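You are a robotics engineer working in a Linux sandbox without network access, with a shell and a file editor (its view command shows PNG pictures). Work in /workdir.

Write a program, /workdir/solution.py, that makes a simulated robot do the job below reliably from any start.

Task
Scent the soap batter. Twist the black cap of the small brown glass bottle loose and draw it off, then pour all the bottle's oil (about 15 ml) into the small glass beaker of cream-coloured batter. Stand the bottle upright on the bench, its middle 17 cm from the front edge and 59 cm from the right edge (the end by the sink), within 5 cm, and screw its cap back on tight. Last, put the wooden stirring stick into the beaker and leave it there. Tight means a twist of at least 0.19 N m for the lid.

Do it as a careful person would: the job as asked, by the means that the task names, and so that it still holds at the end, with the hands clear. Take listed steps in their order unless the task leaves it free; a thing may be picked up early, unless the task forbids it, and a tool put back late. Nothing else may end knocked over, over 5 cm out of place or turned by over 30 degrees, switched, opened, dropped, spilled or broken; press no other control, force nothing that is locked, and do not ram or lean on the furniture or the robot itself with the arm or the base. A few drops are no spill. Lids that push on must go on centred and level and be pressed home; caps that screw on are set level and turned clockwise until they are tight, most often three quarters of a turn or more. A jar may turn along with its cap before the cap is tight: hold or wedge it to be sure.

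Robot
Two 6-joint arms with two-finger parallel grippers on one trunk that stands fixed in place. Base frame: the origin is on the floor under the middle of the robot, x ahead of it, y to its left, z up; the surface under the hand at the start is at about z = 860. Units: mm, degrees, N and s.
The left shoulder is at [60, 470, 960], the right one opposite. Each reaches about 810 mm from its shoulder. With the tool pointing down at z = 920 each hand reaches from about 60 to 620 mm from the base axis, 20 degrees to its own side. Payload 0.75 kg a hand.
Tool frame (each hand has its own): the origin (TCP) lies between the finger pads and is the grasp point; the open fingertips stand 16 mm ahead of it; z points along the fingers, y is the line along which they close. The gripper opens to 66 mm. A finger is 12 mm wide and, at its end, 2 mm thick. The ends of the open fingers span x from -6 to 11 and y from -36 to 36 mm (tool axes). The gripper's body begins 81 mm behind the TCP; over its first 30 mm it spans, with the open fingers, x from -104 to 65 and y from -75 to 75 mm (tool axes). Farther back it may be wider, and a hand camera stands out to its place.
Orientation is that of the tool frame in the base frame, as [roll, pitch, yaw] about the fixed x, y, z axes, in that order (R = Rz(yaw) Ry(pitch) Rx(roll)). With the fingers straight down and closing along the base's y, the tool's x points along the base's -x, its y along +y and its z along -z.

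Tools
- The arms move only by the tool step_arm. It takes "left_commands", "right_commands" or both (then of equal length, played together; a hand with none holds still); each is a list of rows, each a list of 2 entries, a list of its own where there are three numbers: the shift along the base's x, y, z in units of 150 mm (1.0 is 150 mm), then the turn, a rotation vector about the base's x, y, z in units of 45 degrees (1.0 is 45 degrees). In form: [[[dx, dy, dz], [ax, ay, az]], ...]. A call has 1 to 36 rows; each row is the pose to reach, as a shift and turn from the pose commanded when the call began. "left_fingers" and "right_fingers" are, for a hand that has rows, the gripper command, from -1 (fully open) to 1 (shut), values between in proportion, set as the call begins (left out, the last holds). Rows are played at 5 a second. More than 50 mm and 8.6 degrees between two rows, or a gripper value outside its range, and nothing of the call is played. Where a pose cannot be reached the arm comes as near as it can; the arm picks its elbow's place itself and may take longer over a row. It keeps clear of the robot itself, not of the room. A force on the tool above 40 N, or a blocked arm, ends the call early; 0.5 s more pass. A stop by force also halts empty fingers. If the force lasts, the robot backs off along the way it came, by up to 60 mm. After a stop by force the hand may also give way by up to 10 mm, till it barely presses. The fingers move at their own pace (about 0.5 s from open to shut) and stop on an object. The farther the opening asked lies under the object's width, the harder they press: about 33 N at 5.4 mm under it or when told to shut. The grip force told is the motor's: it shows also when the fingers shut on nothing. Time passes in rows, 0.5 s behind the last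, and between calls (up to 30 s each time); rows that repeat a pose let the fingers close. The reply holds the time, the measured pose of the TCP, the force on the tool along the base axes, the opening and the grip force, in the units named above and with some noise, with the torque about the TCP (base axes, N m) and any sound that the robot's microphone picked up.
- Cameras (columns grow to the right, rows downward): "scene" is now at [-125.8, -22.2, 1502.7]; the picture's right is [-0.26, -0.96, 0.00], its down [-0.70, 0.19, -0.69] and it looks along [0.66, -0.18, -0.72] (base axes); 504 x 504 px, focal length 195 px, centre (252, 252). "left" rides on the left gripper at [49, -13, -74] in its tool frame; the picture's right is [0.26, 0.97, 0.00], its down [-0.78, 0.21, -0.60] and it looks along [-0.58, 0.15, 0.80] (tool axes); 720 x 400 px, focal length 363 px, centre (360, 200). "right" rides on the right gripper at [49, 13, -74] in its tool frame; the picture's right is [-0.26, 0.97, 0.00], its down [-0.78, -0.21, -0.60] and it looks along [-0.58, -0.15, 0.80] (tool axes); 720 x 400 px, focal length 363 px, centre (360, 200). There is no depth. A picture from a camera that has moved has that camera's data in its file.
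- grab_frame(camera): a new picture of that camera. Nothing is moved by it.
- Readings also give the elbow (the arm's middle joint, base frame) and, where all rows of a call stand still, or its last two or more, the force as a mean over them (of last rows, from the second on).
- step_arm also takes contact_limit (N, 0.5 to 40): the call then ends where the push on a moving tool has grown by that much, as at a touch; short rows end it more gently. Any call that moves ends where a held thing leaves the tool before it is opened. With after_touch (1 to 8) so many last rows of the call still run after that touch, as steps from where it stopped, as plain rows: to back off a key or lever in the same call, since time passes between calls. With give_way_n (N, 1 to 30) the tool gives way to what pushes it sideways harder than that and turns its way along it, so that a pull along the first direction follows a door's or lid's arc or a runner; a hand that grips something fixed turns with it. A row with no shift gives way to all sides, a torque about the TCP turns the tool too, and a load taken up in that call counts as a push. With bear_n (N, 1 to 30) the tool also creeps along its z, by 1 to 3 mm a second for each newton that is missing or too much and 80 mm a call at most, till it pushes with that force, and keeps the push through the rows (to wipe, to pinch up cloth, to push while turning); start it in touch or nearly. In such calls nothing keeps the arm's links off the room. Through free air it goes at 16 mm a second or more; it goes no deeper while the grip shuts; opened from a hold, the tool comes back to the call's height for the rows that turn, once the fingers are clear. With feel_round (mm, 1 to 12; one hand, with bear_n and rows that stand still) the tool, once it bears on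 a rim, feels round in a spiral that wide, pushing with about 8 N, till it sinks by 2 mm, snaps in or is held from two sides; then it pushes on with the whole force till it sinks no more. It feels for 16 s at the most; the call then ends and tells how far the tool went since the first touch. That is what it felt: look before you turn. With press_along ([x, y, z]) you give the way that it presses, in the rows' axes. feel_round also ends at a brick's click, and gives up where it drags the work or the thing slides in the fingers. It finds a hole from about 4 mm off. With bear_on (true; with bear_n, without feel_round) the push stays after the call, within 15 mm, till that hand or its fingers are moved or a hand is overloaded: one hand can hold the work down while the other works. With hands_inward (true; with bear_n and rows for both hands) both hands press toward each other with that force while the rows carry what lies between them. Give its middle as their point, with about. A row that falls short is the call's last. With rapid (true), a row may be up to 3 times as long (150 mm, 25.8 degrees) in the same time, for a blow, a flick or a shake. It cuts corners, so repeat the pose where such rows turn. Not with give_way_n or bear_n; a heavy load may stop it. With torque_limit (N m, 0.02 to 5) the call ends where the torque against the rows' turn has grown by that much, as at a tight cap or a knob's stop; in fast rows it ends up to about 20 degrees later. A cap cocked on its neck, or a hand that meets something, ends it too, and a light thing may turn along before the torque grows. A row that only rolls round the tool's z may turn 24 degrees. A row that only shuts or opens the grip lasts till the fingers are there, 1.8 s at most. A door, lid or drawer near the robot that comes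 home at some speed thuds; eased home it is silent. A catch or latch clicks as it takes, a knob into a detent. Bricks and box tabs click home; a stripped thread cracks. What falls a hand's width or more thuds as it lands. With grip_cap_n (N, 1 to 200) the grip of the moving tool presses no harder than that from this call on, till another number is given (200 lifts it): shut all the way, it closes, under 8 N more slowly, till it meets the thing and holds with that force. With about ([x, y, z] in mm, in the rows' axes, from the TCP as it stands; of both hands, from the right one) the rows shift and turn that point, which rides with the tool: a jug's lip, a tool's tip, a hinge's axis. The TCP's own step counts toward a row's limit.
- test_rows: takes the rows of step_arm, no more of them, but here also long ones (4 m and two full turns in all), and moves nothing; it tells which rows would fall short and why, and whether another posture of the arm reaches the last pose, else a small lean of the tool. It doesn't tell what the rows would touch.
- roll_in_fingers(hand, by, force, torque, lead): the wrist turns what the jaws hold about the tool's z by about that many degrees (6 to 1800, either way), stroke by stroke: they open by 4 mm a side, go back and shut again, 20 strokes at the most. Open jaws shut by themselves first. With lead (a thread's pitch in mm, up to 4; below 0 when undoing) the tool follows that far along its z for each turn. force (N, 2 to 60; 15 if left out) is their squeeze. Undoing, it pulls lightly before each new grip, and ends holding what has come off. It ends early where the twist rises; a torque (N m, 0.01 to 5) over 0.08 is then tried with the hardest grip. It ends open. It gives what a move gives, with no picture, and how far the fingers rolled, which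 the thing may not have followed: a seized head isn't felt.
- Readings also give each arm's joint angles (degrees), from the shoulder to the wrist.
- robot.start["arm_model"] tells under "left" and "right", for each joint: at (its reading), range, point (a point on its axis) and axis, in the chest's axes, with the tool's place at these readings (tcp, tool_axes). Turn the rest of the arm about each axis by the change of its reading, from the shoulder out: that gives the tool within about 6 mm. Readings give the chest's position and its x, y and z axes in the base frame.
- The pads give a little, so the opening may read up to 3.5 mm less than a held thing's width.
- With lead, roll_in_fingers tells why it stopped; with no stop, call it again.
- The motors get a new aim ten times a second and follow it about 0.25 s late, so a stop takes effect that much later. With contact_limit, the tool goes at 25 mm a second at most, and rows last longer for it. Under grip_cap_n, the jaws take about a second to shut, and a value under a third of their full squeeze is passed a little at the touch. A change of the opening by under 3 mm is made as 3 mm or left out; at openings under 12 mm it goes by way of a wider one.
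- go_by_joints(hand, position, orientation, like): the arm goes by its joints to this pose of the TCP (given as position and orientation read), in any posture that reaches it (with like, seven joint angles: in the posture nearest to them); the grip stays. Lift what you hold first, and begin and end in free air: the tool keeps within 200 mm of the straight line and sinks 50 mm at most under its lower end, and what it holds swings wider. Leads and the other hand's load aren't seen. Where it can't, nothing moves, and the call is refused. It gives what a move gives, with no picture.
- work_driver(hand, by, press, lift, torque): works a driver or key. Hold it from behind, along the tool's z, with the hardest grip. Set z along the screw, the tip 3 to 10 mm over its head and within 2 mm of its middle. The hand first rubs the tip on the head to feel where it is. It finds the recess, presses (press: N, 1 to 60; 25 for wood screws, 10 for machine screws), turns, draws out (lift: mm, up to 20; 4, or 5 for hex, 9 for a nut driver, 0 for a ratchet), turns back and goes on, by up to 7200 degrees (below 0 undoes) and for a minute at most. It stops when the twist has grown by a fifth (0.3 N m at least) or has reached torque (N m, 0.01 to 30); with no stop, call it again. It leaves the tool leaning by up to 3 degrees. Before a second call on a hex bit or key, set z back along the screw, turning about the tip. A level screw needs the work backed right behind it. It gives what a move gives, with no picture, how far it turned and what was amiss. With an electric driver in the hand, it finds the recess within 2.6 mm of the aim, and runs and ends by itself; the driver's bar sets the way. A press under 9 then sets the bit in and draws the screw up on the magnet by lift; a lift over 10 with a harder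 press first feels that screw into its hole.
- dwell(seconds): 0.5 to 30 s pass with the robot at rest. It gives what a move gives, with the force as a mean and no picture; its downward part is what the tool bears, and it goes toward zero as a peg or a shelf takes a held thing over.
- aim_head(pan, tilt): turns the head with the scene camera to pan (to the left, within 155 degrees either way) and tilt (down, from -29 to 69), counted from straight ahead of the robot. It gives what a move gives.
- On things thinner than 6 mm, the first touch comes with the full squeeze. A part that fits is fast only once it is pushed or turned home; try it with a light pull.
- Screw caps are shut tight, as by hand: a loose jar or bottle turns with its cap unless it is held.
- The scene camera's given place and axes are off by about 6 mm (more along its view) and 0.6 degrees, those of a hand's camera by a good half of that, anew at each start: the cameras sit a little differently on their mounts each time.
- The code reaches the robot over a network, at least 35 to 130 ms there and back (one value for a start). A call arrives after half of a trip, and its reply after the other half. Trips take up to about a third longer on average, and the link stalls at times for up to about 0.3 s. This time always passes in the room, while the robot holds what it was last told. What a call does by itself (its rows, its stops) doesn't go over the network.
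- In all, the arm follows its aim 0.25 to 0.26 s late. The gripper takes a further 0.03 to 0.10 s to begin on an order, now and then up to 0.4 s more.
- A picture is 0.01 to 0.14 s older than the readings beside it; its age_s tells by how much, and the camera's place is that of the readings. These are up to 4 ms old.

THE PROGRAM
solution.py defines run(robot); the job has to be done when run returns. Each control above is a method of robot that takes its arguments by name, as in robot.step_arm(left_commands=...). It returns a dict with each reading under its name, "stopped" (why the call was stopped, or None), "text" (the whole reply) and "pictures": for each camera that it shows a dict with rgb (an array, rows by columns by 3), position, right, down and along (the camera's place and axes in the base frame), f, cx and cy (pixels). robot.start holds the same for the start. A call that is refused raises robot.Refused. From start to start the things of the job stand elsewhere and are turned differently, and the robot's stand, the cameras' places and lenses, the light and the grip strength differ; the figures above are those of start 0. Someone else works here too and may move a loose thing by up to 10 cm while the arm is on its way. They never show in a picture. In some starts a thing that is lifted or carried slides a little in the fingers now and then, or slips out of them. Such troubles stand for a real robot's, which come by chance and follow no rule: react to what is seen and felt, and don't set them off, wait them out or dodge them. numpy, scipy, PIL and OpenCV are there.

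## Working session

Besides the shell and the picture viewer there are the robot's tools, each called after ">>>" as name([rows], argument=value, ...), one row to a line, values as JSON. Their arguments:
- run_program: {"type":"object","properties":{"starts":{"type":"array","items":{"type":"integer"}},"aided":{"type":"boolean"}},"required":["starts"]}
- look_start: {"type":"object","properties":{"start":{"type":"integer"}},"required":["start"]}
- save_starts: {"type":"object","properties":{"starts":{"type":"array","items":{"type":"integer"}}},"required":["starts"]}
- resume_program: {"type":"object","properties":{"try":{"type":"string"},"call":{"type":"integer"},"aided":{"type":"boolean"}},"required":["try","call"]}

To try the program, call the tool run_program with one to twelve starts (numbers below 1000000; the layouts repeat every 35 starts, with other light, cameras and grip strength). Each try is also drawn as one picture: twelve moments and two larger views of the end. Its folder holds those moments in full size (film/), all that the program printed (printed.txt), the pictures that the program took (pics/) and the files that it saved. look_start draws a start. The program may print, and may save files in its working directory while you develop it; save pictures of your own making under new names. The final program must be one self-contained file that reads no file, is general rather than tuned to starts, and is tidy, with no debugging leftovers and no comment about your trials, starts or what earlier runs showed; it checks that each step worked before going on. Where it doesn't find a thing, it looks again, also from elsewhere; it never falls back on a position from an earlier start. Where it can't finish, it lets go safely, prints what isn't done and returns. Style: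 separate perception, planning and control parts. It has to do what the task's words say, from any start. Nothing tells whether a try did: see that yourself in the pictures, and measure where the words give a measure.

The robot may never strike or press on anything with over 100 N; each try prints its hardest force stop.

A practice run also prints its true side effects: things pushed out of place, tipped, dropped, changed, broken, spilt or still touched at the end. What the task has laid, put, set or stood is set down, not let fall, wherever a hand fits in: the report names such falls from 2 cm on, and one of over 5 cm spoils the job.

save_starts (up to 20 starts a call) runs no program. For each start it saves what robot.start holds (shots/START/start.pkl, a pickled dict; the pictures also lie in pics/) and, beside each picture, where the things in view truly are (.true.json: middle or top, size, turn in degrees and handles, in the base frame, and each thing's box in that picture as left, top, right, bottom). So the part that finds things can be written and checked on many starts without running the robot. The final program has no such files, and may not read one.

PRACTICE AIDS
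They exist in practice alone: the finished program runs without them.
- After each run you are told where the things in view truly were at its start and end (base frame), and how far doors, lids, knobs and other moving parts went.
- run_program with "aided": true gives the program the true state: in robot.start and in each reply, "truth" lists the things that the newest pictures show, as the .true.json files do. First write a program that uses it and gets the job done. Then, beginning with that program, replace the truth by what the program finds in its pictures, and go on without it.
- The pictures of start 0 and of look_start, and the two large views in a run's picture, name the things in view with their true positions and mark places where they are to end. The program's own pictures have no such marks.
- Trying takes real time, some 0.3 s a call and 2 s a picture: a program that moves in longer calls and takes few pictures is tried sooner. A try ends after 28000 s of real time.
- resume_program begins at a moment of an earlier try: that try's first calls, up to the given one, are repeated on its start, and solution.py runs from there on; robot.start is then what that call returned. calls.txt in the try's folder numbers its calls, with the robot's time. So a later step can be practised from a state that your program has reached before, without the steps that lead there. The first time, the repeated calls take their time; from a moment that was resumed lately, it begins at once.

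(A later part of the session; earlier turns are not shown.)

```bash
cd /workdir; sed -n '/^== take/,/^== pour/p' runs/014_start14/log.txt | cut -c1-120 | grep "v0\|find\|grip r\|press" ; cat > solution.py <<'E'
def run(robot):
    def step(a):
        r=robot.step_arm(left_commands=[[[0,0,0],[0,0,-a/45*k/2]] for k in (1,2,2,2)])
        t={x['name']:x for x in robot.grab_frame(camera='left')['truth']}
        print(a,'yaw',r['left_orientation'][2],'T',r['left_ft_torque'][2],'RT',r['right_ft_torque'][2],'lid',t['lid']['yaw'],t['lid']['centre'][2],'b',t['oil dropper bottle']['yaw'],t['oil dropper bottle']['centre'][2],r['stopped'],[l for l in r['text'].split('\n') if 'sound' in l or 'crack' in l])
        return r
    for k in range(22):
        r=step(4 if k>1 else 8)
        if r['left_ft_torque'][2]>0.75 or r['left_orientation'][2]%360<192: break
E
```

```text
    v015_r_take_bottle ties 182 oil[377.  194.3 900. ]y-60.0t0 lid[377.  194.3 934. ]y-60.0t0
      find_bottle [377.  194.3 860. ]
    v016_r_take_bottle ties 175 oil[377.  194.3 900. ]y-60.0t0 lid[377.  194.3 934. ]y-60.0t0
    v017_r_take_bottle ties 70 oil[377.  194.3 900. ]y-60.0t0 lid[377.  194.3 934. ]y-60.0t0
      find_bottle [377.  194.3 860. ]
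44 106.2 grip r [371.8 187.3 896.4] 55 F [0.1, -0.6, -0.9] Tz 0.14 w 30.6
45 107.4 press r [371.8 187.3 896.5] 55 F [3.7, 9.7, 0.5] Tz -0.11 w 30.6
    v018_r_take_bottle ties 81 oil[377.  194.3 900. ]y-60.0t0 lid[377.  194.3 935. ]y-60.0t0
    v019_l_uncap ties 23 oil[377.  194.3 900. ]y-60.0t0 lid[377.  194.3 935. ]y-60.0t0
      find_bottle [377.  194.3 860. ]
    v020_l_uncap ties 35 oil[377.  194.3 900. ]y-60.0t0 lid[377.  194.3 935. ]y-60.0t0
      find_bottle [377.  194.3 860. ]
    v021_l_uncap ties 81 oil[376.  195.3 901. ]y-58.0t3 lid[ 370.   203.3 1009. ]y-75.0t6
      find_bottle [376.  195.3 860. ]
```

>>> resume_program(try="014_start0", call=150, aided=true)

```text
start 0: the program ran to its end; ended at 321 s after 2 calls; force stops 0; side effects: scent is still touched; scent/cap is still touched; picture: runs/015_start0/film.png
truly, at the start (base frame, mm): oil dropper bottle middle [330.0, 140.0, 900.0], turned -60.0 degrees; batter beaker middle [485.0, -28.0, 907.0], turned 55.0 degrees; soap bench top [675.0, 550.0, 860.0], turned -90.0 degrees; stirring stick middle [720.0, -280.0, 959.0], turned -90.0 degrees; lid middle [330.0, 140.0, 934.0], turned -60.0 degrees; soap mould middle [525.0, -150.0, 878.0], turned -90.0 degrees; kitchen scale tare button middle [524.0, 95.0, 879.0], slid to -0.0 (shut 0.0, open 2.0); rubber stamp middle [520.0, -280.0, 899.0], turned -90.0 degrees
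truly, at the end (base frame, mm): oil dropper bottle middle [380.0, 81.0, 901.0], turned -60.0 degrees; batter beaker middle [485.0, -28.0, 907.0], turned 55.0 degrees; soap bench top [675.0, 550.0, 860.0], turned -90.0 degrees; stirring stick middle [720.0, -280.0, 959.0], turned -90.0 degrees; lid middle [380.0, 81.0, 936.0], turned 46.0 degrees; kitchen scale middle [610.0, 150.0, 869.0], turned -90.0 degrees; soap mould middle [525.0, -150.0, 878.0], turned -90.0 degrees; fresh calendula soap bar middle [520.0, 375.0, 872.0], turned -96.0 degrees; fresh juniper soap bar middle [625.0, 310.0, 872.0], turned -5.0 degrees; measuring jug middle [720.0, -50.0, 932.0], turned 110.0 degrees; soap mould middle [630.0, -190.0, 878.0], turned -90.0 degrees; pink pigment pump middle [753.0, 51.0, 1004.0], slid to -0.0 (shut 0.0, open 13.0); rubber stamp middle [520.0, -280.0, 899.0], turned -90.0 degrees; pink pigment bottle middle [765.0, 45.0, 916.0], turned -115.0 degrees; stirrer plate stir dial middle [818.0, 115.0, 910.0], turned to 0.0 degrees (shut 0.0, open 180.0); fresh geranium soap bar middle [750.0, 310.0, 872.0], turned 6.0 degrees
truly, parts that move: kitchen scale tare button slides from 0 (shut) to 2 (open) mm: -0 at the start, -0 to -0 on the way, -0 at the end; pink pigment pump slides from 0 (shut) to 13 (open) mm: -0 at the start, -0 to -0 on the way, -0 at the end; press lever turns from 0 (shut) to 90 (open) degrees: -0 at the start, -0 to -0 on the way, -0 at the end; press ram slides from 0 (shut) to 38 (open) mm: -0 at the start, -0 to -0 on the way, -0 at the end; stirrer plate stir dial turns from 0 (shut) to 180 (open) degrees: 0 at the start, 0 to 0 on the way, 0 at the end
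8 yaw 69.1 T 0.05 RT 0.03 lid 46.0 936.0 b -60.0 901.0 None []
```

```bash
cd /workdir; sed -i "s/r\['left_orientation'\]\[2\]%360<192/r['left_orientation'][2]<12/" solution.py;  sed -n '/^== uncap/,/^== pour/p' runs/014_start14/log.txt | cut -c1-100 | grep -v "v0\|find" | awk 'NR<12 || NR>24'
```

```text
== uncap 46
47 110.9 follow l [ 376.   193.1 1050.2] 45 F [-3.0, 2.2, -3.9] Tz 0.06 w 66.0
48 112.9 follow l [377.6 193.3 988.8] 45 F [11.7, -9.2, 5.1] Tz 0.0 w 66.0
50 115.6 follow l [375.9 193.8 950. ] 45 F [2.2, -1.4, 6.7] Tz -0.02 w 66.0 left hand out of reach, 
52 117.8 grip l [375.5 193.5 947.5] 45 F [-3.5, 4.1, 1.3] Tz -0.02 w 40.0
53 118.8 follow l [374.9 194.  946.6] 45 F [1.8, -2.0, 3.8] Tz 0.03 w 40.0 left hand out of reach, a
54 119.6 follow l [374.7 194.2 946.3] 45 F [0.8, -1.6, 3.2] Tz 0.03 w 40.0 left hand out of reach, a
55 120.3 follow l [374.6 194.3 946.1] 45 F [2.0, -0.9, 3.0] Tz 0.01 w 40.0 left hand out of reach, a
56 121.1 follow l [374.7 194.4 946.2] 45 F [0.7, -1.2, 3.2] Tz -0.01 w 40.0 left hand out of reach, 
57 122.5 grip l [374.6 194.1 946. ] 45 F [3.5, -2.5, 4.1] Tz 0.01 w 22.2
58 125.1 roll l [375.5 194.3 946.5] 102 F [6.3, -5.5, 6.0] Tz -0.1 w 22.2
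72 156.5 roll l [372.8 197.8 947.1] 46 F [-11.1, 10.3, -4.0] Tz 0.04 w 36.3
73 157.9 grip l [373.3 196.9 947.5] 45 F [-11.0, 10.5, -0.4] Tz 0.02 w 22.4
74 160.5 roll l [377.  195.9 947.2] 102 F [10.8, -7.4, 8.8] Tz -0.11 w 22.2
75 162.5 grip l [377.1 195.9 947.3] 102 F [-1.8, 1.7, -0.4] Tz 0.02 w 36.3
76 165.2 roll l [372.8 197.5 947.8] 45 F [-6.9, 7.6, -0.7] Tz 0.03 w 36.3
77 166.6 grip l [373.8 196.4 947.8] 45 F [0.2, 1.6, 2.6] Tz 0.09 w 22.2
78 169.2 roll l [376.3 195.8 947.6] 102 F [12.5, -8.2, 8.7] Tz -0.1 w 22.2
79 170.7 follow l [374.6 197.2 953. ] 103 F [8.0, -6.5, 2.6] Tz -0.02 w 22.2
80 172.7 follow l [373.1 199.2 969.7] 103 F [5.1, -4.1, 4.0] Tz 0.0 w 22.2
81 174.7 follow l [ 371.9  201.4 1018.9] 103 F [7.1, -6.5, 6.2] Tz -0.01 w 22.2
      cap_in_hand Pose([ 2.4 -1.6  1.2],[  0.    0.  -57.3])
83 176.9 follow l [ 371.5  203.4 1016.4] 103 F [8.4, -7.9, 5.3] Tz 0.0 w 22.2
84 179.9 follow l [ 286.4  354.2 1125.2] 60 F [-7.1, 5.3, -9.7] Tz 0.0 w 22.2
== pour 84
```

>>> resume_program(try="014_start0", call=150, aided=true)

```text
start 0: the program ran to its end; ended at 342 s after 30 calls; force stops 0; side effects: scent is still touched; scent/cap is still touched; picture: runs/016_start0/film.png
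truly, at the start (base frame, mm): oil dropper bottle middle [330.0, 140.0, 900.0], turned -60.0 degrees; batter beaker middle [485.0, -28.0, 907.0], turned 55.0 degrees; soap bench top [675.0, 550.0, 860.0], turned -90.0 degrees; stirring stick middle [720.0, -280.0, 959.0], turned -90.0 degrees; lid middle [330.0, 140.0, 934.0], turned -60.0 degrees; soap mould middle [525.0, -150.0, 878.0], turned -90.0 degrees; kitchen scale tare button middle [524.0, 95.0, 879.0], slid to -0.0 (shut 0.0, open 2.0); rubber stamp middle [520.0, -280.0, 899.0], turned -90.0 degrees
truly, at the end (base frame, mm): oil dropper bottle middle [379.0, 81.0, 904.0], turned -75.0 degrees; batter beaker middle [485.0, -28.0, 907.0], turned 55.0 degrees; soap bench top [675.0, 550.0, 860.0], turned -90.0 degrees; stirring stick middle [720.0, -280.0, 959.0], turned -90.0 degrees; lid middle [380.0, 81.0, 938.0], turned -5.0 degrees; kitchen scale middle [610.0, 150.0, 869.0], turned -90.0 degrees; soap mould middle [525.0, -150.0, 878.0], turned -90.0 degrees; fresh calendula soap bar middle [520.0, 375.0, 872.0], turned -96.0 degrees; fresh juniper soap bar middle [625.0, 310.0, 872.0], turned -5.0 degrees; measuring jug middle [720.0, -50.0, 932.0], turned 110.0 degrees; soap mould middle [630.0, -190.0, 878.0], turned -90.0 degrees; pink pigment pump middle [753.0, 51.0, 1004.0], slid to -0.0 (shut 0.0, open 13.0); rubber stamp middle [520.0, -280.0, 899.0], turned -90.0 degrees; pink pigment bottle middle [765.0, 45.0, 916.0], turned -115.0 degrees; stirrer plate stir dial middle [818.0, 115.0, 910.0], turned to 0.0 degrees (shut 0.0, open 180.0); fresh geranium soap bar middle [750.0, 310.0, 872.0], turned 6.0 degrees
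truly, parts that move: kitchen scale tare button slides from 0 (shut) to 2 (open) mm: -0 at the start, -0 to -0 on the way, -0 at the end; pink pigment pump slides from 0 (shut) to 13 (open) mm: -0 at the start, -0 to -0 on the way, -0 at the end; stirrer plate stir dial turns from 0 (shut) to 180 (open) degrees: 0 at the start, 0 to 0 on the way, 0 at the end
8 yaw 69.1 T 0.05 RT 0.03 lid 46.0 936.0 b -60.0 901.0 None []
8 yaw 61.0 T 0.07 RT -0.04 lid 38.0 936.0 b -60.0 902.0 None []
4 yaw 57.4 T 0.14 RT -0.07 lid 34.0 937.0 b -60.0 902.0 None []
4 yaw 53.5 T 0.17 RT 0.05 lid 31.0 937.0 b -60.0 902.0 None []
4 yaw 49.8 T 0.27 RT -0.14 lid 27.0 937.0 b -60.0 902.0 None []
4 yaw 46.1 T 0.27 RT -0.21 lid 23.0 937.0 b -60.0 903.0 None []
4 yaw 42.2 T 0.38 RT -0.24 lid 19.0 938.0 b -61.0 903.0 None []
4 yaw 38.4 T 0.45 RT -0.26 lid 16.0 938.0 b -61.0 903.0 None []
4 yaw 34.6 T 0.41 RT -0.16 lid 12.0 938.0 b -61.0 903.0 None []
4 yaw 30.8 T 0.49 RT -0.22 lid 8.0 938.0 b -62.0 903.0 None []
4 yaw 26.4 T 0.4 RT -0.2 lid 4.0 938.0 b -67.0 904.0 None []
4 yaw 22.3 T 0.39 RT -0.34 lid 0.0 938.0 b -71.0 904.0 None []
4 yaw 19.3 T 0.59 RT -0.28 lid -3.0 938.0 b -73.0 904.0 None []
4 yaw 15.6 T 0.65 RT -0.36 lid -5.0 938.0 b -75.0 904.0 None []
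4 yaw 11.5 T 0.62 RT -0.56 lid -5.0 938.0 b -75.0 904.0 None []
```

```bash
cd /workdir; ls; ls src dev runs; wc -l src/*.py dev/*.py; cat dev/mk.sh; cat src/s0_head.py src/s1_geom.py
```

```text
__pycache__
dev
mont.py
pics
runs
shots
solution.py
src
start0
tab.py
v
dev:
__pycache__
base.py
bmap.py
bot.py
e1.py
e2.py
e3.py
e4.py
harness.py
kin.py
lib.py
loc007_1.pkl
loc007_2.pkl
loc007_3.pkl
map.pkl
mk.sh
mm.py
startposes.pkl
stubs.py
t1.py
t10.py
t11.py
t12.py
t2.py
t3.py
t4.py
t5.py
t6.py
t7.py
t8.py
t9.py
truepose.py
x1.py
x2.py
x3.py
x4.py
x5.py
x6.py

runs:
002_start1
004_start0
005_start0
005_start1
005_start2
006_start0
007_start1
007_start2
007_start3
008_start0
009_start0
010_start0
011_start0
012_start0
013_start0
014_start0
014_start14
015_start0
016_start0

src:
s0_head.py
s1_geom.py
s2_calib.py
s4_plan.py
s5_control.py
s6_job.py
   33 src/s0_head.py
  156 src/s1_geom.py
  297 src/s2_calib.py
  168 src/s4_plan.py
  151 src/s5_control.py
  263 src/s6_job.py
   38 dev/base.py
  104 dev/bmap.py
   39 dev/bot.py
   20 dev/e1.py
   22 dev/e2.py
   21 dev/e3.py
   22 dev/e4.py
   79 dev/harness.py
   26 dev/kin.py
   22 dev/lib.py
   18 dev/mm.py
    7 dev/stubs.py
   19 dev/t1.py
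   11 dev/t10.py
    6 dev/t11.py
   16 dev/t12.py
   21 dev/t2.py
    7 dev/t3.py
   14 dev/t4.py
   34 dev/t5.py
   15 dev/t6.py
   31 dev/t7.py
   26 dev/t8.py
   20 dev/t9.py
   49 dev/truepose.py
   16 dev/x1.py
   10 dev/x2.py
   16 dev/x3.py
   15 dev/x4.py
   22 dev/x5.py
   19 dev/x6.py
 1853 total
#!/bin/bash
cd /workdir; cat src/s*.py "$@" > solution.py; python3 -m py_compile solution.py
"""Scent the soap batter: uncap the oil bottle, empty it into the beaker, stand it at its place,
cap it tight and put the stirring stick into the beaker.

Parts: geometry, perception, planning, control, and the job that joins them.
Units are mm, degrees, N and s; places are in the robot's base frame.
"""
from typing import NamedTuple

import cv2
import numpy as np
from scipy.ndimage import map_coordinates, maximum_filter1d, uniform_filter1d
from scipy.optimize import least_squares
from scipy.spatial.transform import Rotation

BENCH_Z = 860.0
UP = np.array([0.0, 0.0, 1.0])

BOTTLE_HEIGHT, BOTTLE_RADIUS = 80.0, 16.0
CAP_HEIGHT, CAP_RADIUS = 18.0, 12.0
CAP_TOP_TIGHT, CAP_TOP_LOOSE = 83.0, 87.0       # over the bottle's foot
THREAD_PITCH = 4.0
BEAKER_HEIGHT, BEAKER_RADIUS, BEAKER_FLOOR = 95.0, 35.0, 4.0
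STICK_LENGTH, STICK_WIDTH, STICK_THICKNESS = 190.0, 16.0, 7.0
POT_HEIGHT, POT_FLOOR = 90.0, 4.0

PLACE_FROM_FRONT, PLACE_FROM_RIGHT, PLACE_TOLERANCE = 170.0, 590.0, 50.0
TIGHT_TWIST = 0.19


class Trouble(Exception):
    """A step did not work out."""


# ======================================================================== geometry

def rotation(vector):
    return cv2.Rodrigues(np.radians(np.asarray(vector, float)))[0]


def rotation_vector(matrix):
    return Rotation.from_matrix(matrix).as_rotvec(degrees=True)


def norm(vectors):
    return np.linalg.norm(vectors, axis=-1)


def unit(vectors):
    return vectors / np.maximum(norm(vectors), 1e-9)[..., None]


def level(heading):
    """The level unit vector at a heading."""
    return np.array([np.cos(np.radians(heading)), np.sin(np.radians(heading)), 0.0])


def heading_of(vector):
    return np.degrees(np.arctan2(vector[1], vector[0]))


def angle_between(a, b):
    return np.degrees(np.arccos(np.clip(unit(a) @ unit(b), -1, 1)))


def turn_between(a, b):
    """The shortest rotation vector that takes direction a to direction b."""
    return unit(np.cross(a, b)) * angle_between(a, b)


def wrap(angles):
    return (angles + 180) % 360 - 180


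def at_height(point, z):
    return np.array([point[0], point[1], z], float)


class Pose(NamedTuple):
    p: np.ndarray
    R: np.ndarray

    def out(self, points):
        """Points of this frame, told in the outer frame."""
        return np.asarray(points, float) @ self.R.T + self.p

    def into(self, points):
        """Points of the outer frame, told in this frame."""
        return (np.asarray(points, float) - self.p) @ self.R

    def then(self, inner):
        return Pose(self.out(inner.p), self.R @ inner.R)

    def inverse(self):
        return Pose(-self.p @ self.R, self.R.T)

    def shifted(self, shift):
        return Pose(self.p + shift, self.R)

    def turned(self, vector, about):
        turn = rotation(vector)
        return Pose(about + turn @ (self.p - about), turn @ self.R)

    def step_to(self, other):
        """Shift and rotation vector that lead to the other pose."""
        return other.p - self.p, rotation_vector(other.R @ self.R.T)

    def towards(self, other, share):
        shift, turn = self.step_to(other)
        return Pose(self.p + share * shift, rotation(share * turn) @ self.R)


def upright(point):
    return Pose(np.asarray(point, float), np.eye(3))


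def box(xs, ys, zs):
    return np.array([[x, y, z] for x in xs for y in ys for z in zs], float)


def hand_points(opening):
    """Points on the outside of a hand, in its tool frame: fingers, rail, camera, bracket, wrist."""
    sides = np.array([-1, 1])
    return np.concatenate([
        box([-2, 10], sides * (opening / 2 + 3), [16]), box([-10, 24], sides * (opening / 2 + 17), [-35]),
        box([-14, 26], sides * (opening / 2 + 27), [-60]), box([-18, 18], np.linspace(-75, 75, 5), [-81, -110]),
        box([57], [-23, 23], [-67]), box([65], [-23, 23], [-81]), box([-60, -102], [-30, 0, 30], [-95]),
        box([-111], [-30, 0, 30], [-117]), box([-35, 35], [-35, 35], [-150, -200])])


FULL_OPENING = 66.0
HAND = hand_points(FULL_OPENING)


def attitude(heading, pitch):
    """Tool axes: fingers at a heading and pitched down, closing level, hand camera on top."""
    z = np.cos(np.radians(pitch)) * level(heading) - np.sin(np.radians(pitch)) * UP
    y = level(heading - 90)
    return np.column_stack([np.cross(y, z), y, z])


def placed(axes, tool_point, target):
    """The tool pose with these axes that has a point of the tool at the target."""
    return Pose(np.asarray(target, float) - axes @ np.asarray(tool_point, float), axes)


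class Kinematics:
    """The six moving joints of one arm: waist, shoulder, elbow, forearm roll, wrist, tool roll."""

    UPPER, FORE, HAND = np.hypot(300, 60), 300.0, 200.0
    CRANK = np.degrees(np.arctan2(60, 300))
    FLANGE = np.array([[0, 0, 1], [0, 1, 0], [-1, 0, 0]], float)

    def __init__(self, side):
        self.sign = 1 if side == "right" else -1
        self.shoulder = np.array([60.0, -470.0 * self.sign, 960.0])

    def chain(self, q):
        """Elbow, wrist and tool pose."""
        waist = rotation([0, 0, self.sign * q[0]])
        elbow = self.shoulder + waist @ rotation([0, q[1] + self.CRANK, 0])[:, 2] * self.UPPER
        fore = waist @ rotation([0, q[1] + q[2] - 90, 0])
        wrist = elbow + fore[:, 0] * self.FORE
        hand = (fore @ rotation([self.sign * q[3], 0, 0]) @ rotation([0, q[4], 0])
                @ rotation([self.sign * q[5], 0, 0]))
        return elbow, wrist, Pose(wrist + hand[:, 0] * self.HAND, hand @ self.FLANGE)

    def forward(self, q):
        return self.chain(q)[2]

    def inverse(self, pose):
        """Joint angles with the elbow up and the wrist bent forward; None beyond reach."""
        span = pose.p - pose.R[:, 2] * self.HAND - self.shoulder
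        length = norm(span)
        if not 100 < length < self.UPPER + self.FORE:
            return None

        def corner(near, far):
            return np.degrees(np.arccos((near ** 2 + length ** 2 - far ** 2) / (2 * near * length)))

        heading, rise = heading_of(span), np.degrees(np.arcsin(span[2] / length))
        shoulder = 90 - rise - corner(self.UPPER, self.FORE) - self.CRANK
        dip = corner(self.FORE, self.UPPER) - rise
        m = (rotation([0, 0, heading]) @ rotation([0, dip, 0])).T @ pose.R @ self.FLANGE.T
        first, bend, last = np.degrees([np.arctan2(m[1, 0], -m[2, 0]), np.arccos(np.clip(m[0, 0], -1, 1)),
                                        np.arctan2(m[0, 1], m[0, 2])])
        return np.array([self.sign * heading, shoulder, dip + 90 - shoulder,
                         self.sign * first, bend, self.sign * last])
```

```bash
cd /workdir; cat src/s2_calib.py
```

```text
# ======================================================================== perception: cameras

class Camera(NamedTuple):
    pose: Pose
    focal: float
    centre: np.ndarray

    @staticmethod
    def of(picture):
        axes = np.column_stack([picture["right"], picture["down"], picture["along"]])
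        pose = Pose(np.array(picture["position"], float), Rotation.from_matrix(axes).as_matrix())
        return Camera(pose, picture["f"], np.array([picture["cx"], picture["cy"]]) - 0.5)

    def at(self, pose):
        return self._replace(pose=pose)

    def project(self, points):
        local = self.pose.into(points)
        return local[..., :2] / np.maximum(local[..., 2:], 1) * self.focal + self.centre

    def rays(self, pixels):
        flat = (np.asarray(pixels, float) - self.centre) / self.focal
        return np.concatenate([flat, np.ones_like(flat[..., :1])], -1) @ self.pose.R.T

    def on_level(self, pixels, z):
        rays = self.rays(pixels)
        return self.pose.p + rays * (z - self.pose.p[2]) / np.minimum(rays[..., 2:], -1e-3)


def sample(image, pixels):
    """Interpolated values of an image at an array of pixels."""
    where = [pixels[..., 1], pixels[..., 0]]
    if image.ndim == 2:
        return map_coordinates(image, where, order=1, mode="nearest")
    return np.stack([sample(image[..., k], pixels) for k in range(image.shape[2])], -1)


def blur(image, sigma):
    return cv2.GaussianBlur(image, (0, 0), sigma)


def shrink(mask, margin):
    return cv2.erode(mask.astype(np.uint8), np.ones((2 * margin + 1,) * 2), borderValue=0) > 0


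class View:
    """A hand camera's picture with the joint readings beside it."""

    def __init__(self, side, picture, joints):
        self.side, self.joints = side, joints
        self.rgb = np.asarray(picture["rgb"], np.float32)
        self.log = np.log(self.rgb + 4)
        self.grey = self.log.mean(2)
        self.camera = Camera.of(picture)
        self.tool = None
        self.ties = 0
        smooth = cv2.medianBlur(cv2.medianBlur(self.grey, 5), 5)
        bright = smooth > np.percentile(smooth, 75) - 0.6
        warm = blur(self.log[..., 0] - self.log[..., 2], 2) > 0.12
        even = cv2.morphologyEx(smooth, cv2.MORPH_GRADIENT, np.ones((3, 3))) < 0.07
        self.bare = shrink(bright & warm & even, 4)

    def holds(self, pixels, margin=2):
        size = np.array(self.grey.shape[::-1])
        return ((pixels >= margin) & (pixels <= size - 1 - margin)).all(-1)


class BenchTexture:
    """The scratches and stains of the bench top, seen from above at 1 mm a cell."""

    ORIGIN, SHAPE, PATCH = np.array([150.0, -560.0]), (620, 1060), 12

    def __init__(self, view):
        self.camera = camera = view.camera
        lens = np.array([[camera.focal, 0, camera.centre[0]], [0, camera.focal, camera.centre[1]], [0, 0, 1]])
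        plane = np.column_stack([[0, 1, 0], [1, 0, 0], at_height(self.ORIGIN, BENCH_Z) - camera.pose.p])
        homography = lens @ camera.pose.R.T @ plane

        def from_above(image):
            return cv2.warpPerspective(image, homography, self.SHAPE[::-1], flags=cv2.INTER_LINEAR | cv2.WARP_INVERSE_MAP)

        rows, columns = np.ogrid[:self.SHAPE[0], :self.SHAPE[1]]
        ahead = homography[2, 0] * columns + homography[2, 1] * rows + homography[2, 2] > 40
        self.mask = ahead & (from_above(view.bare.astype(np.float32)) > 0.99)
        weight = self.mask.astype(np.float32)
        flat = from_above(blur(view.log[..., 1:].mean(2), 0.7)) * weight
        fine, coarse = (blur(flat, s) / (blur(weight, s) + 1e-6) for s in (0.8, 4))
        self.detail = np.clip((fine - coarse) * weight, -0.06, 0.06)

    def pixels(self, cells):
        return self.camera.project(np.c_[cells + self.ORIGIN, np.full(len(cells), BENCH_Z)])

    def match(self, other, reach):
        """Pixels of the two pictures that show the same marks, no more than reach mm apart."""
        half = self.PATCH
        common = shrink(self.mask, half - 2) & shrink(other.mask, half - 3)
        marks = cv2.goodFeaturesToTrack(self.detail, 150, 0.01, 9, mask=common.astype(np.uint8), blockSize=13)
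        if marks is None:
            return None
        ours, theirs = np.pad(self.detail, half), np.pad(other.detail, half + reach)
        here, there = [], []
        for j, i in marks[:, 0].astype(int):
            size = 2 * half + 1
            score = cv2.matchTemplate(theirs[i:i + size + 2 * reach, j:j + size + 2 * reach],
                                      ours[i:i + size, j:j + size], cv2.TM_CCOEFF_NORMED)
            a, b = np.unravel_index(score.argmax(), score.shape)
            if score[a, b] > 0.55 and 0 < a < 2 * reach and 0 < b < 2 * reach:
                peak = [a + parabola_peak(score[a - 1:a + 2, b]), b + parabola_peak(score[a, b - 1:b + 2])]
                here.append([i, j])
                there.append(np.array([i, j]) + peak - reach)
        if len(here) < 8:
            return None
        here, there = np.float32(here), np.float32(there)
        fit, agree = cv2.estimateAffine2D(here, there, ransacReprojThreshold=min(1 + reach / 12, 3), maxIters=4000)
        if fit is None or agree.sum() < 8 or np.abs(fit[:, :2] - np.eye(2)).max() > 0.25:
            return None
        agree = agree[:, 0] > 0
        return self.pixels(here[agree]), other.pixels(there[agree])


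def parabola_peak(values):
    return 0.5 * (values[0] - values[2]) / min(values[0] - 2 * values[1] + values[2], -1e-9)


def slopes(function, x, step=1e-3):
    """The value of a vector function and its Jacobian."""
    value = function(x)
    return value, np.column_stack([(function(x + step * e) - value) / step for e in np.eye(len(x))])


def nudged(pose, change):
    return Pose(pose.p + change[:3], rotation(change[3:]) @ pose.R)


# Outlines of the open fingertips in the tool's x and z: the finger beside the camera, then the other.
FINGER_OUTLINES = ([(17.0, -5.4), (9.6, 15.3), (-1.3, 15.6), (-4.0, -1.5)],
                   [(15.0, -3.7), (8.6, 16.5), (-1.5, 16.5), (-5.1, -1.3)])
BETWEEN_TIPS = np.array([4.0, 0.0, 12.0])


def see_fingertips(views, mount):
    """Where the point between the open fingertips lies in the frame of the hand's camera."""
    brightest = np.max([view.grey - np.percentile(view.grey, 75) for view in views], axis=0)
    dark = (blur(np.exp(brightest), 0.6) < 0.55).astype(np.uint8)
    distance = cv2.distanceTransform(1 - dark, cv2.DIST_L2, 5) - cv2.distanceTransform(dark, cv2.DIST_L2, 5)
    points = []
    for outline, y in zip(FINGER_OUTLINES, np.sign(mount.p[1]) * np.array([33, -33])):
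        corners = np.insert(np.array(outline), 1, y, axis=1)
        points += [np.linspace(a, b, 12)[1:-1] for a, b in zip(corners, corners[1:])]
    points, distance = np.concatenate(points), blur(distance, 1)

    def misses(shift):
        return sample(distance, views[0].camera.at(mount.shifted(shift)).project(points))

    fits = [least_squares(misses, start, loss="soft_l1") for start in np.r_[[np.zeros(3)], 5 * np.eye(3), -5 * np.eye(3)]]
    best = min(fits, key=lambda fit: fit.cost)
    if np.median(np.abs(best.fun)) > 1.5 or norm(best.x) > 20:
        return None
    return mount.shifted(best.x).into(BETWEEN_TIPS)


class ArmModel:
    """Links an arm's readings to where its tool and camera truly are.

    errors: six joint offsets, a shift of the shoulder, a shift and a turn of the camera on its mount.
    local: further joint offsets (play and flex), as the arm's newest picture shows them.
    """

    SPREAD = np.array([0.8, 0.8, 0.8, 3, 2.5, 3, 5, 5, 5, 4, 4, 4, 0.4, 0.4, 0.4])
    LOCAL_SPREAD = np.array([0.06, 0.1, 0.12, 0.15, 0.15, 0.25])

    def __init__(self, side, nominal_mount):
        self.kinematics, self.nominal_mount = Kinematics(side), nominal_mount
        self.errors, self.local = np.zeros(15), np.zeros(6)
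        self.fingertips = None

    def mount(self, errors):
        return nudged(self.nominal_mount, errors[9:])

    def tool_with(self, joints, errors, local):
        return self.kinematics.forward(joints + errors[:6] + local).shifted(errors[6:9])

    def tool(self, joints):
        return self.tool_with(joints, self.errors, self.local)

    def joints(self, pose):
        """The readings at which the tool is at a pose; None beyond reach."""
        q = self.kinematics.inverse(pose.shifted(-self.errors[6:9]))
        return None if q is None else q - self.errors[:6] - self.local


class Survey:
    """Finds the errors of both arms from bench marks that their pictures have in common."""

    def __init__(self, models):
        self.models = models
        self.views, self.textures, self.locals, self.ties = [], [], [], []

    def add(self, view):
        """Takes a picture in, and gives it the true poses of its camera and tool."""
        self.views.append(view)
        self.locals.append(np.zeros(6))
        self._place_views()
        self.textures.append(BenchTexture(view))
        self._tie(len(self.views) - 1, (35, 4))
        self.models[view.side].local = self.locals[-1]
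        return view

    def refine(self):
        """Matches all pictures anew, now that their poses are nearly known."""
        for index in range(1, len(self.views)):
            self._tie(index, (4,) if self.views[index].ties else (35, 4))

    def _tie(self, index, reaches):
        view = self.views[index]
        for reach in reaches:
            texture = self._texture(index)
            self.ties = [tie for tie in self.ties if tie[1] != index]
            for other in self._partners(index):
                pairs = self._texture(other).match(texture, reach)
                if pairs is not None:
                    self.ties.append((other, index, *pairs))
            view.ties = sum(len(tie[2]) for tie in self.ties if tie[1] == index)
            self._adjust()

    def _texture(self, index):
        """A picture's bench texture, drawn anew if its camera has been placed elsewhere since."""
        shift, turn = self.textures[index].camera.pose.step_to(self.views[index].camera.pose)
        if norm(shift) + 5 * norm(turn) > 0.7:
            self.textures[index] = BenchTexture(self.views[index])
        return self.textures[index]

    def _partners(self, index):
        """The earlier pictures that share most of the bench with this one, some from either hand."""
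        shared = [(texture.mask & self.textures[index].mask).sum() for texture in self.textures[:index]]
        ranked = [k for k in np.argsort(shared)[::-1] if shared[k] > 2500]
        return [k for side in self.models for k in [k for k in ranked if self.views[k].side == side][:2]]

    def _place_views(self):
        for view, local in zip(self.views, self.locals):
            model = self.models[view.side]
            view.tool = model.tool_with(view.joints, model.errors, local)
            view.camera = view.camera.at(view.tool.then(model.mount(model.errors)))

    def _adjust(self):
        """Robust least squares over the errors of both arms and of each picture."""
        spread = np.r_[np.tile(ArmModel.SPREAD, 2), np.tile(ArmModel.LOCAL_SPREAD, len(self.views))]
        x = np.concatenate([model.errors for model in self.models.values()] + self.locals)
        for _ in range(5):
            misses, jacobian = self._linearise(x)
            step, weight = np.zeros(len(x)), np.ones(len(misses))
            for _ in range(4):
                weighted = jacobian.T * weight
                step = -np.linalg.solve(weighted @ jacobian + np.diag(spread ** -2.0), weighted @ misses + x / spread ** 2)
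                weight = 1 / (1 + (misses + jacobian @ step) ** 2 / 2)
            x = x + step
            for k, model in enumerate(self.models.values()):
                model.errors = x[15 * k:15 * k + 15]
            self.locals = list(x[30:].reshape(-1, 6))
            self._place_views()
            if np.abs(step).max() < 0.7:
                break

    def _linearise(self, x):
        """The misses of all that was seen, in units of their noise, and their Jacobian."""
        arm_columns = {side: 15 * k + np.arange(15) for k, side in enumerate(self.models)}
        moves = np.zeros((len(self.views), 6, len(x)))
        for k, view in enumerate(self.views):
            columns = np.r_[arm_columns[view.side], 30 + 6 * k + np.arange(6)]
            moves[k][:, columns] = self._camera_slopes(view, x[columns])
        parts = [(np.zeros(0), np.zeros((0, len(x))))]
        for a, b, pixels_a, pixels_b in self.ties:
            one, two = self.views[a].camera, self.views[b].camera

            def transfer(change):
                marks = one.at(nudged(one.pose, change[:6])).on_level(pixels_a, BENCH_Z)
                return (two.at(nudged(two.pose, change[6:])).project(marks) - pixels_b).ravel() / 0.5

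            misses, jacobian = slopes(transfer, np.zeros(12))
            parts.append((misses, jacobian @ np.r_[moves[a], moves[b]]))
        for side, model in self.models.items():
            if model.fingertips is not None:
                misses, jacobian = slopes(lambda e: (model.mount(e).into(BETWEEN_TIPS) - model.fingertips) / 0.3, model.errors)
                parts.append((misses, jacobian @ np.eye(len(x))[arm_columns[side]]))
        return [np.concatenate(part) for part in zip(*parts)]

    def _camera_slopes(self, view, x):
        model = self.models[view.side]

        def offset(y):
            pose = model.tool_with(view.joints, y[:15], y[15:]).then(model.mount(y[:15]))
            turn = pose.R @ view.camera.pose.R.T
            return np.r_[pose.p, np.degrees([turn[2, 1], turn[0, 2], turn[1, 0]])]

        return slopes(offset, x)[1]
```

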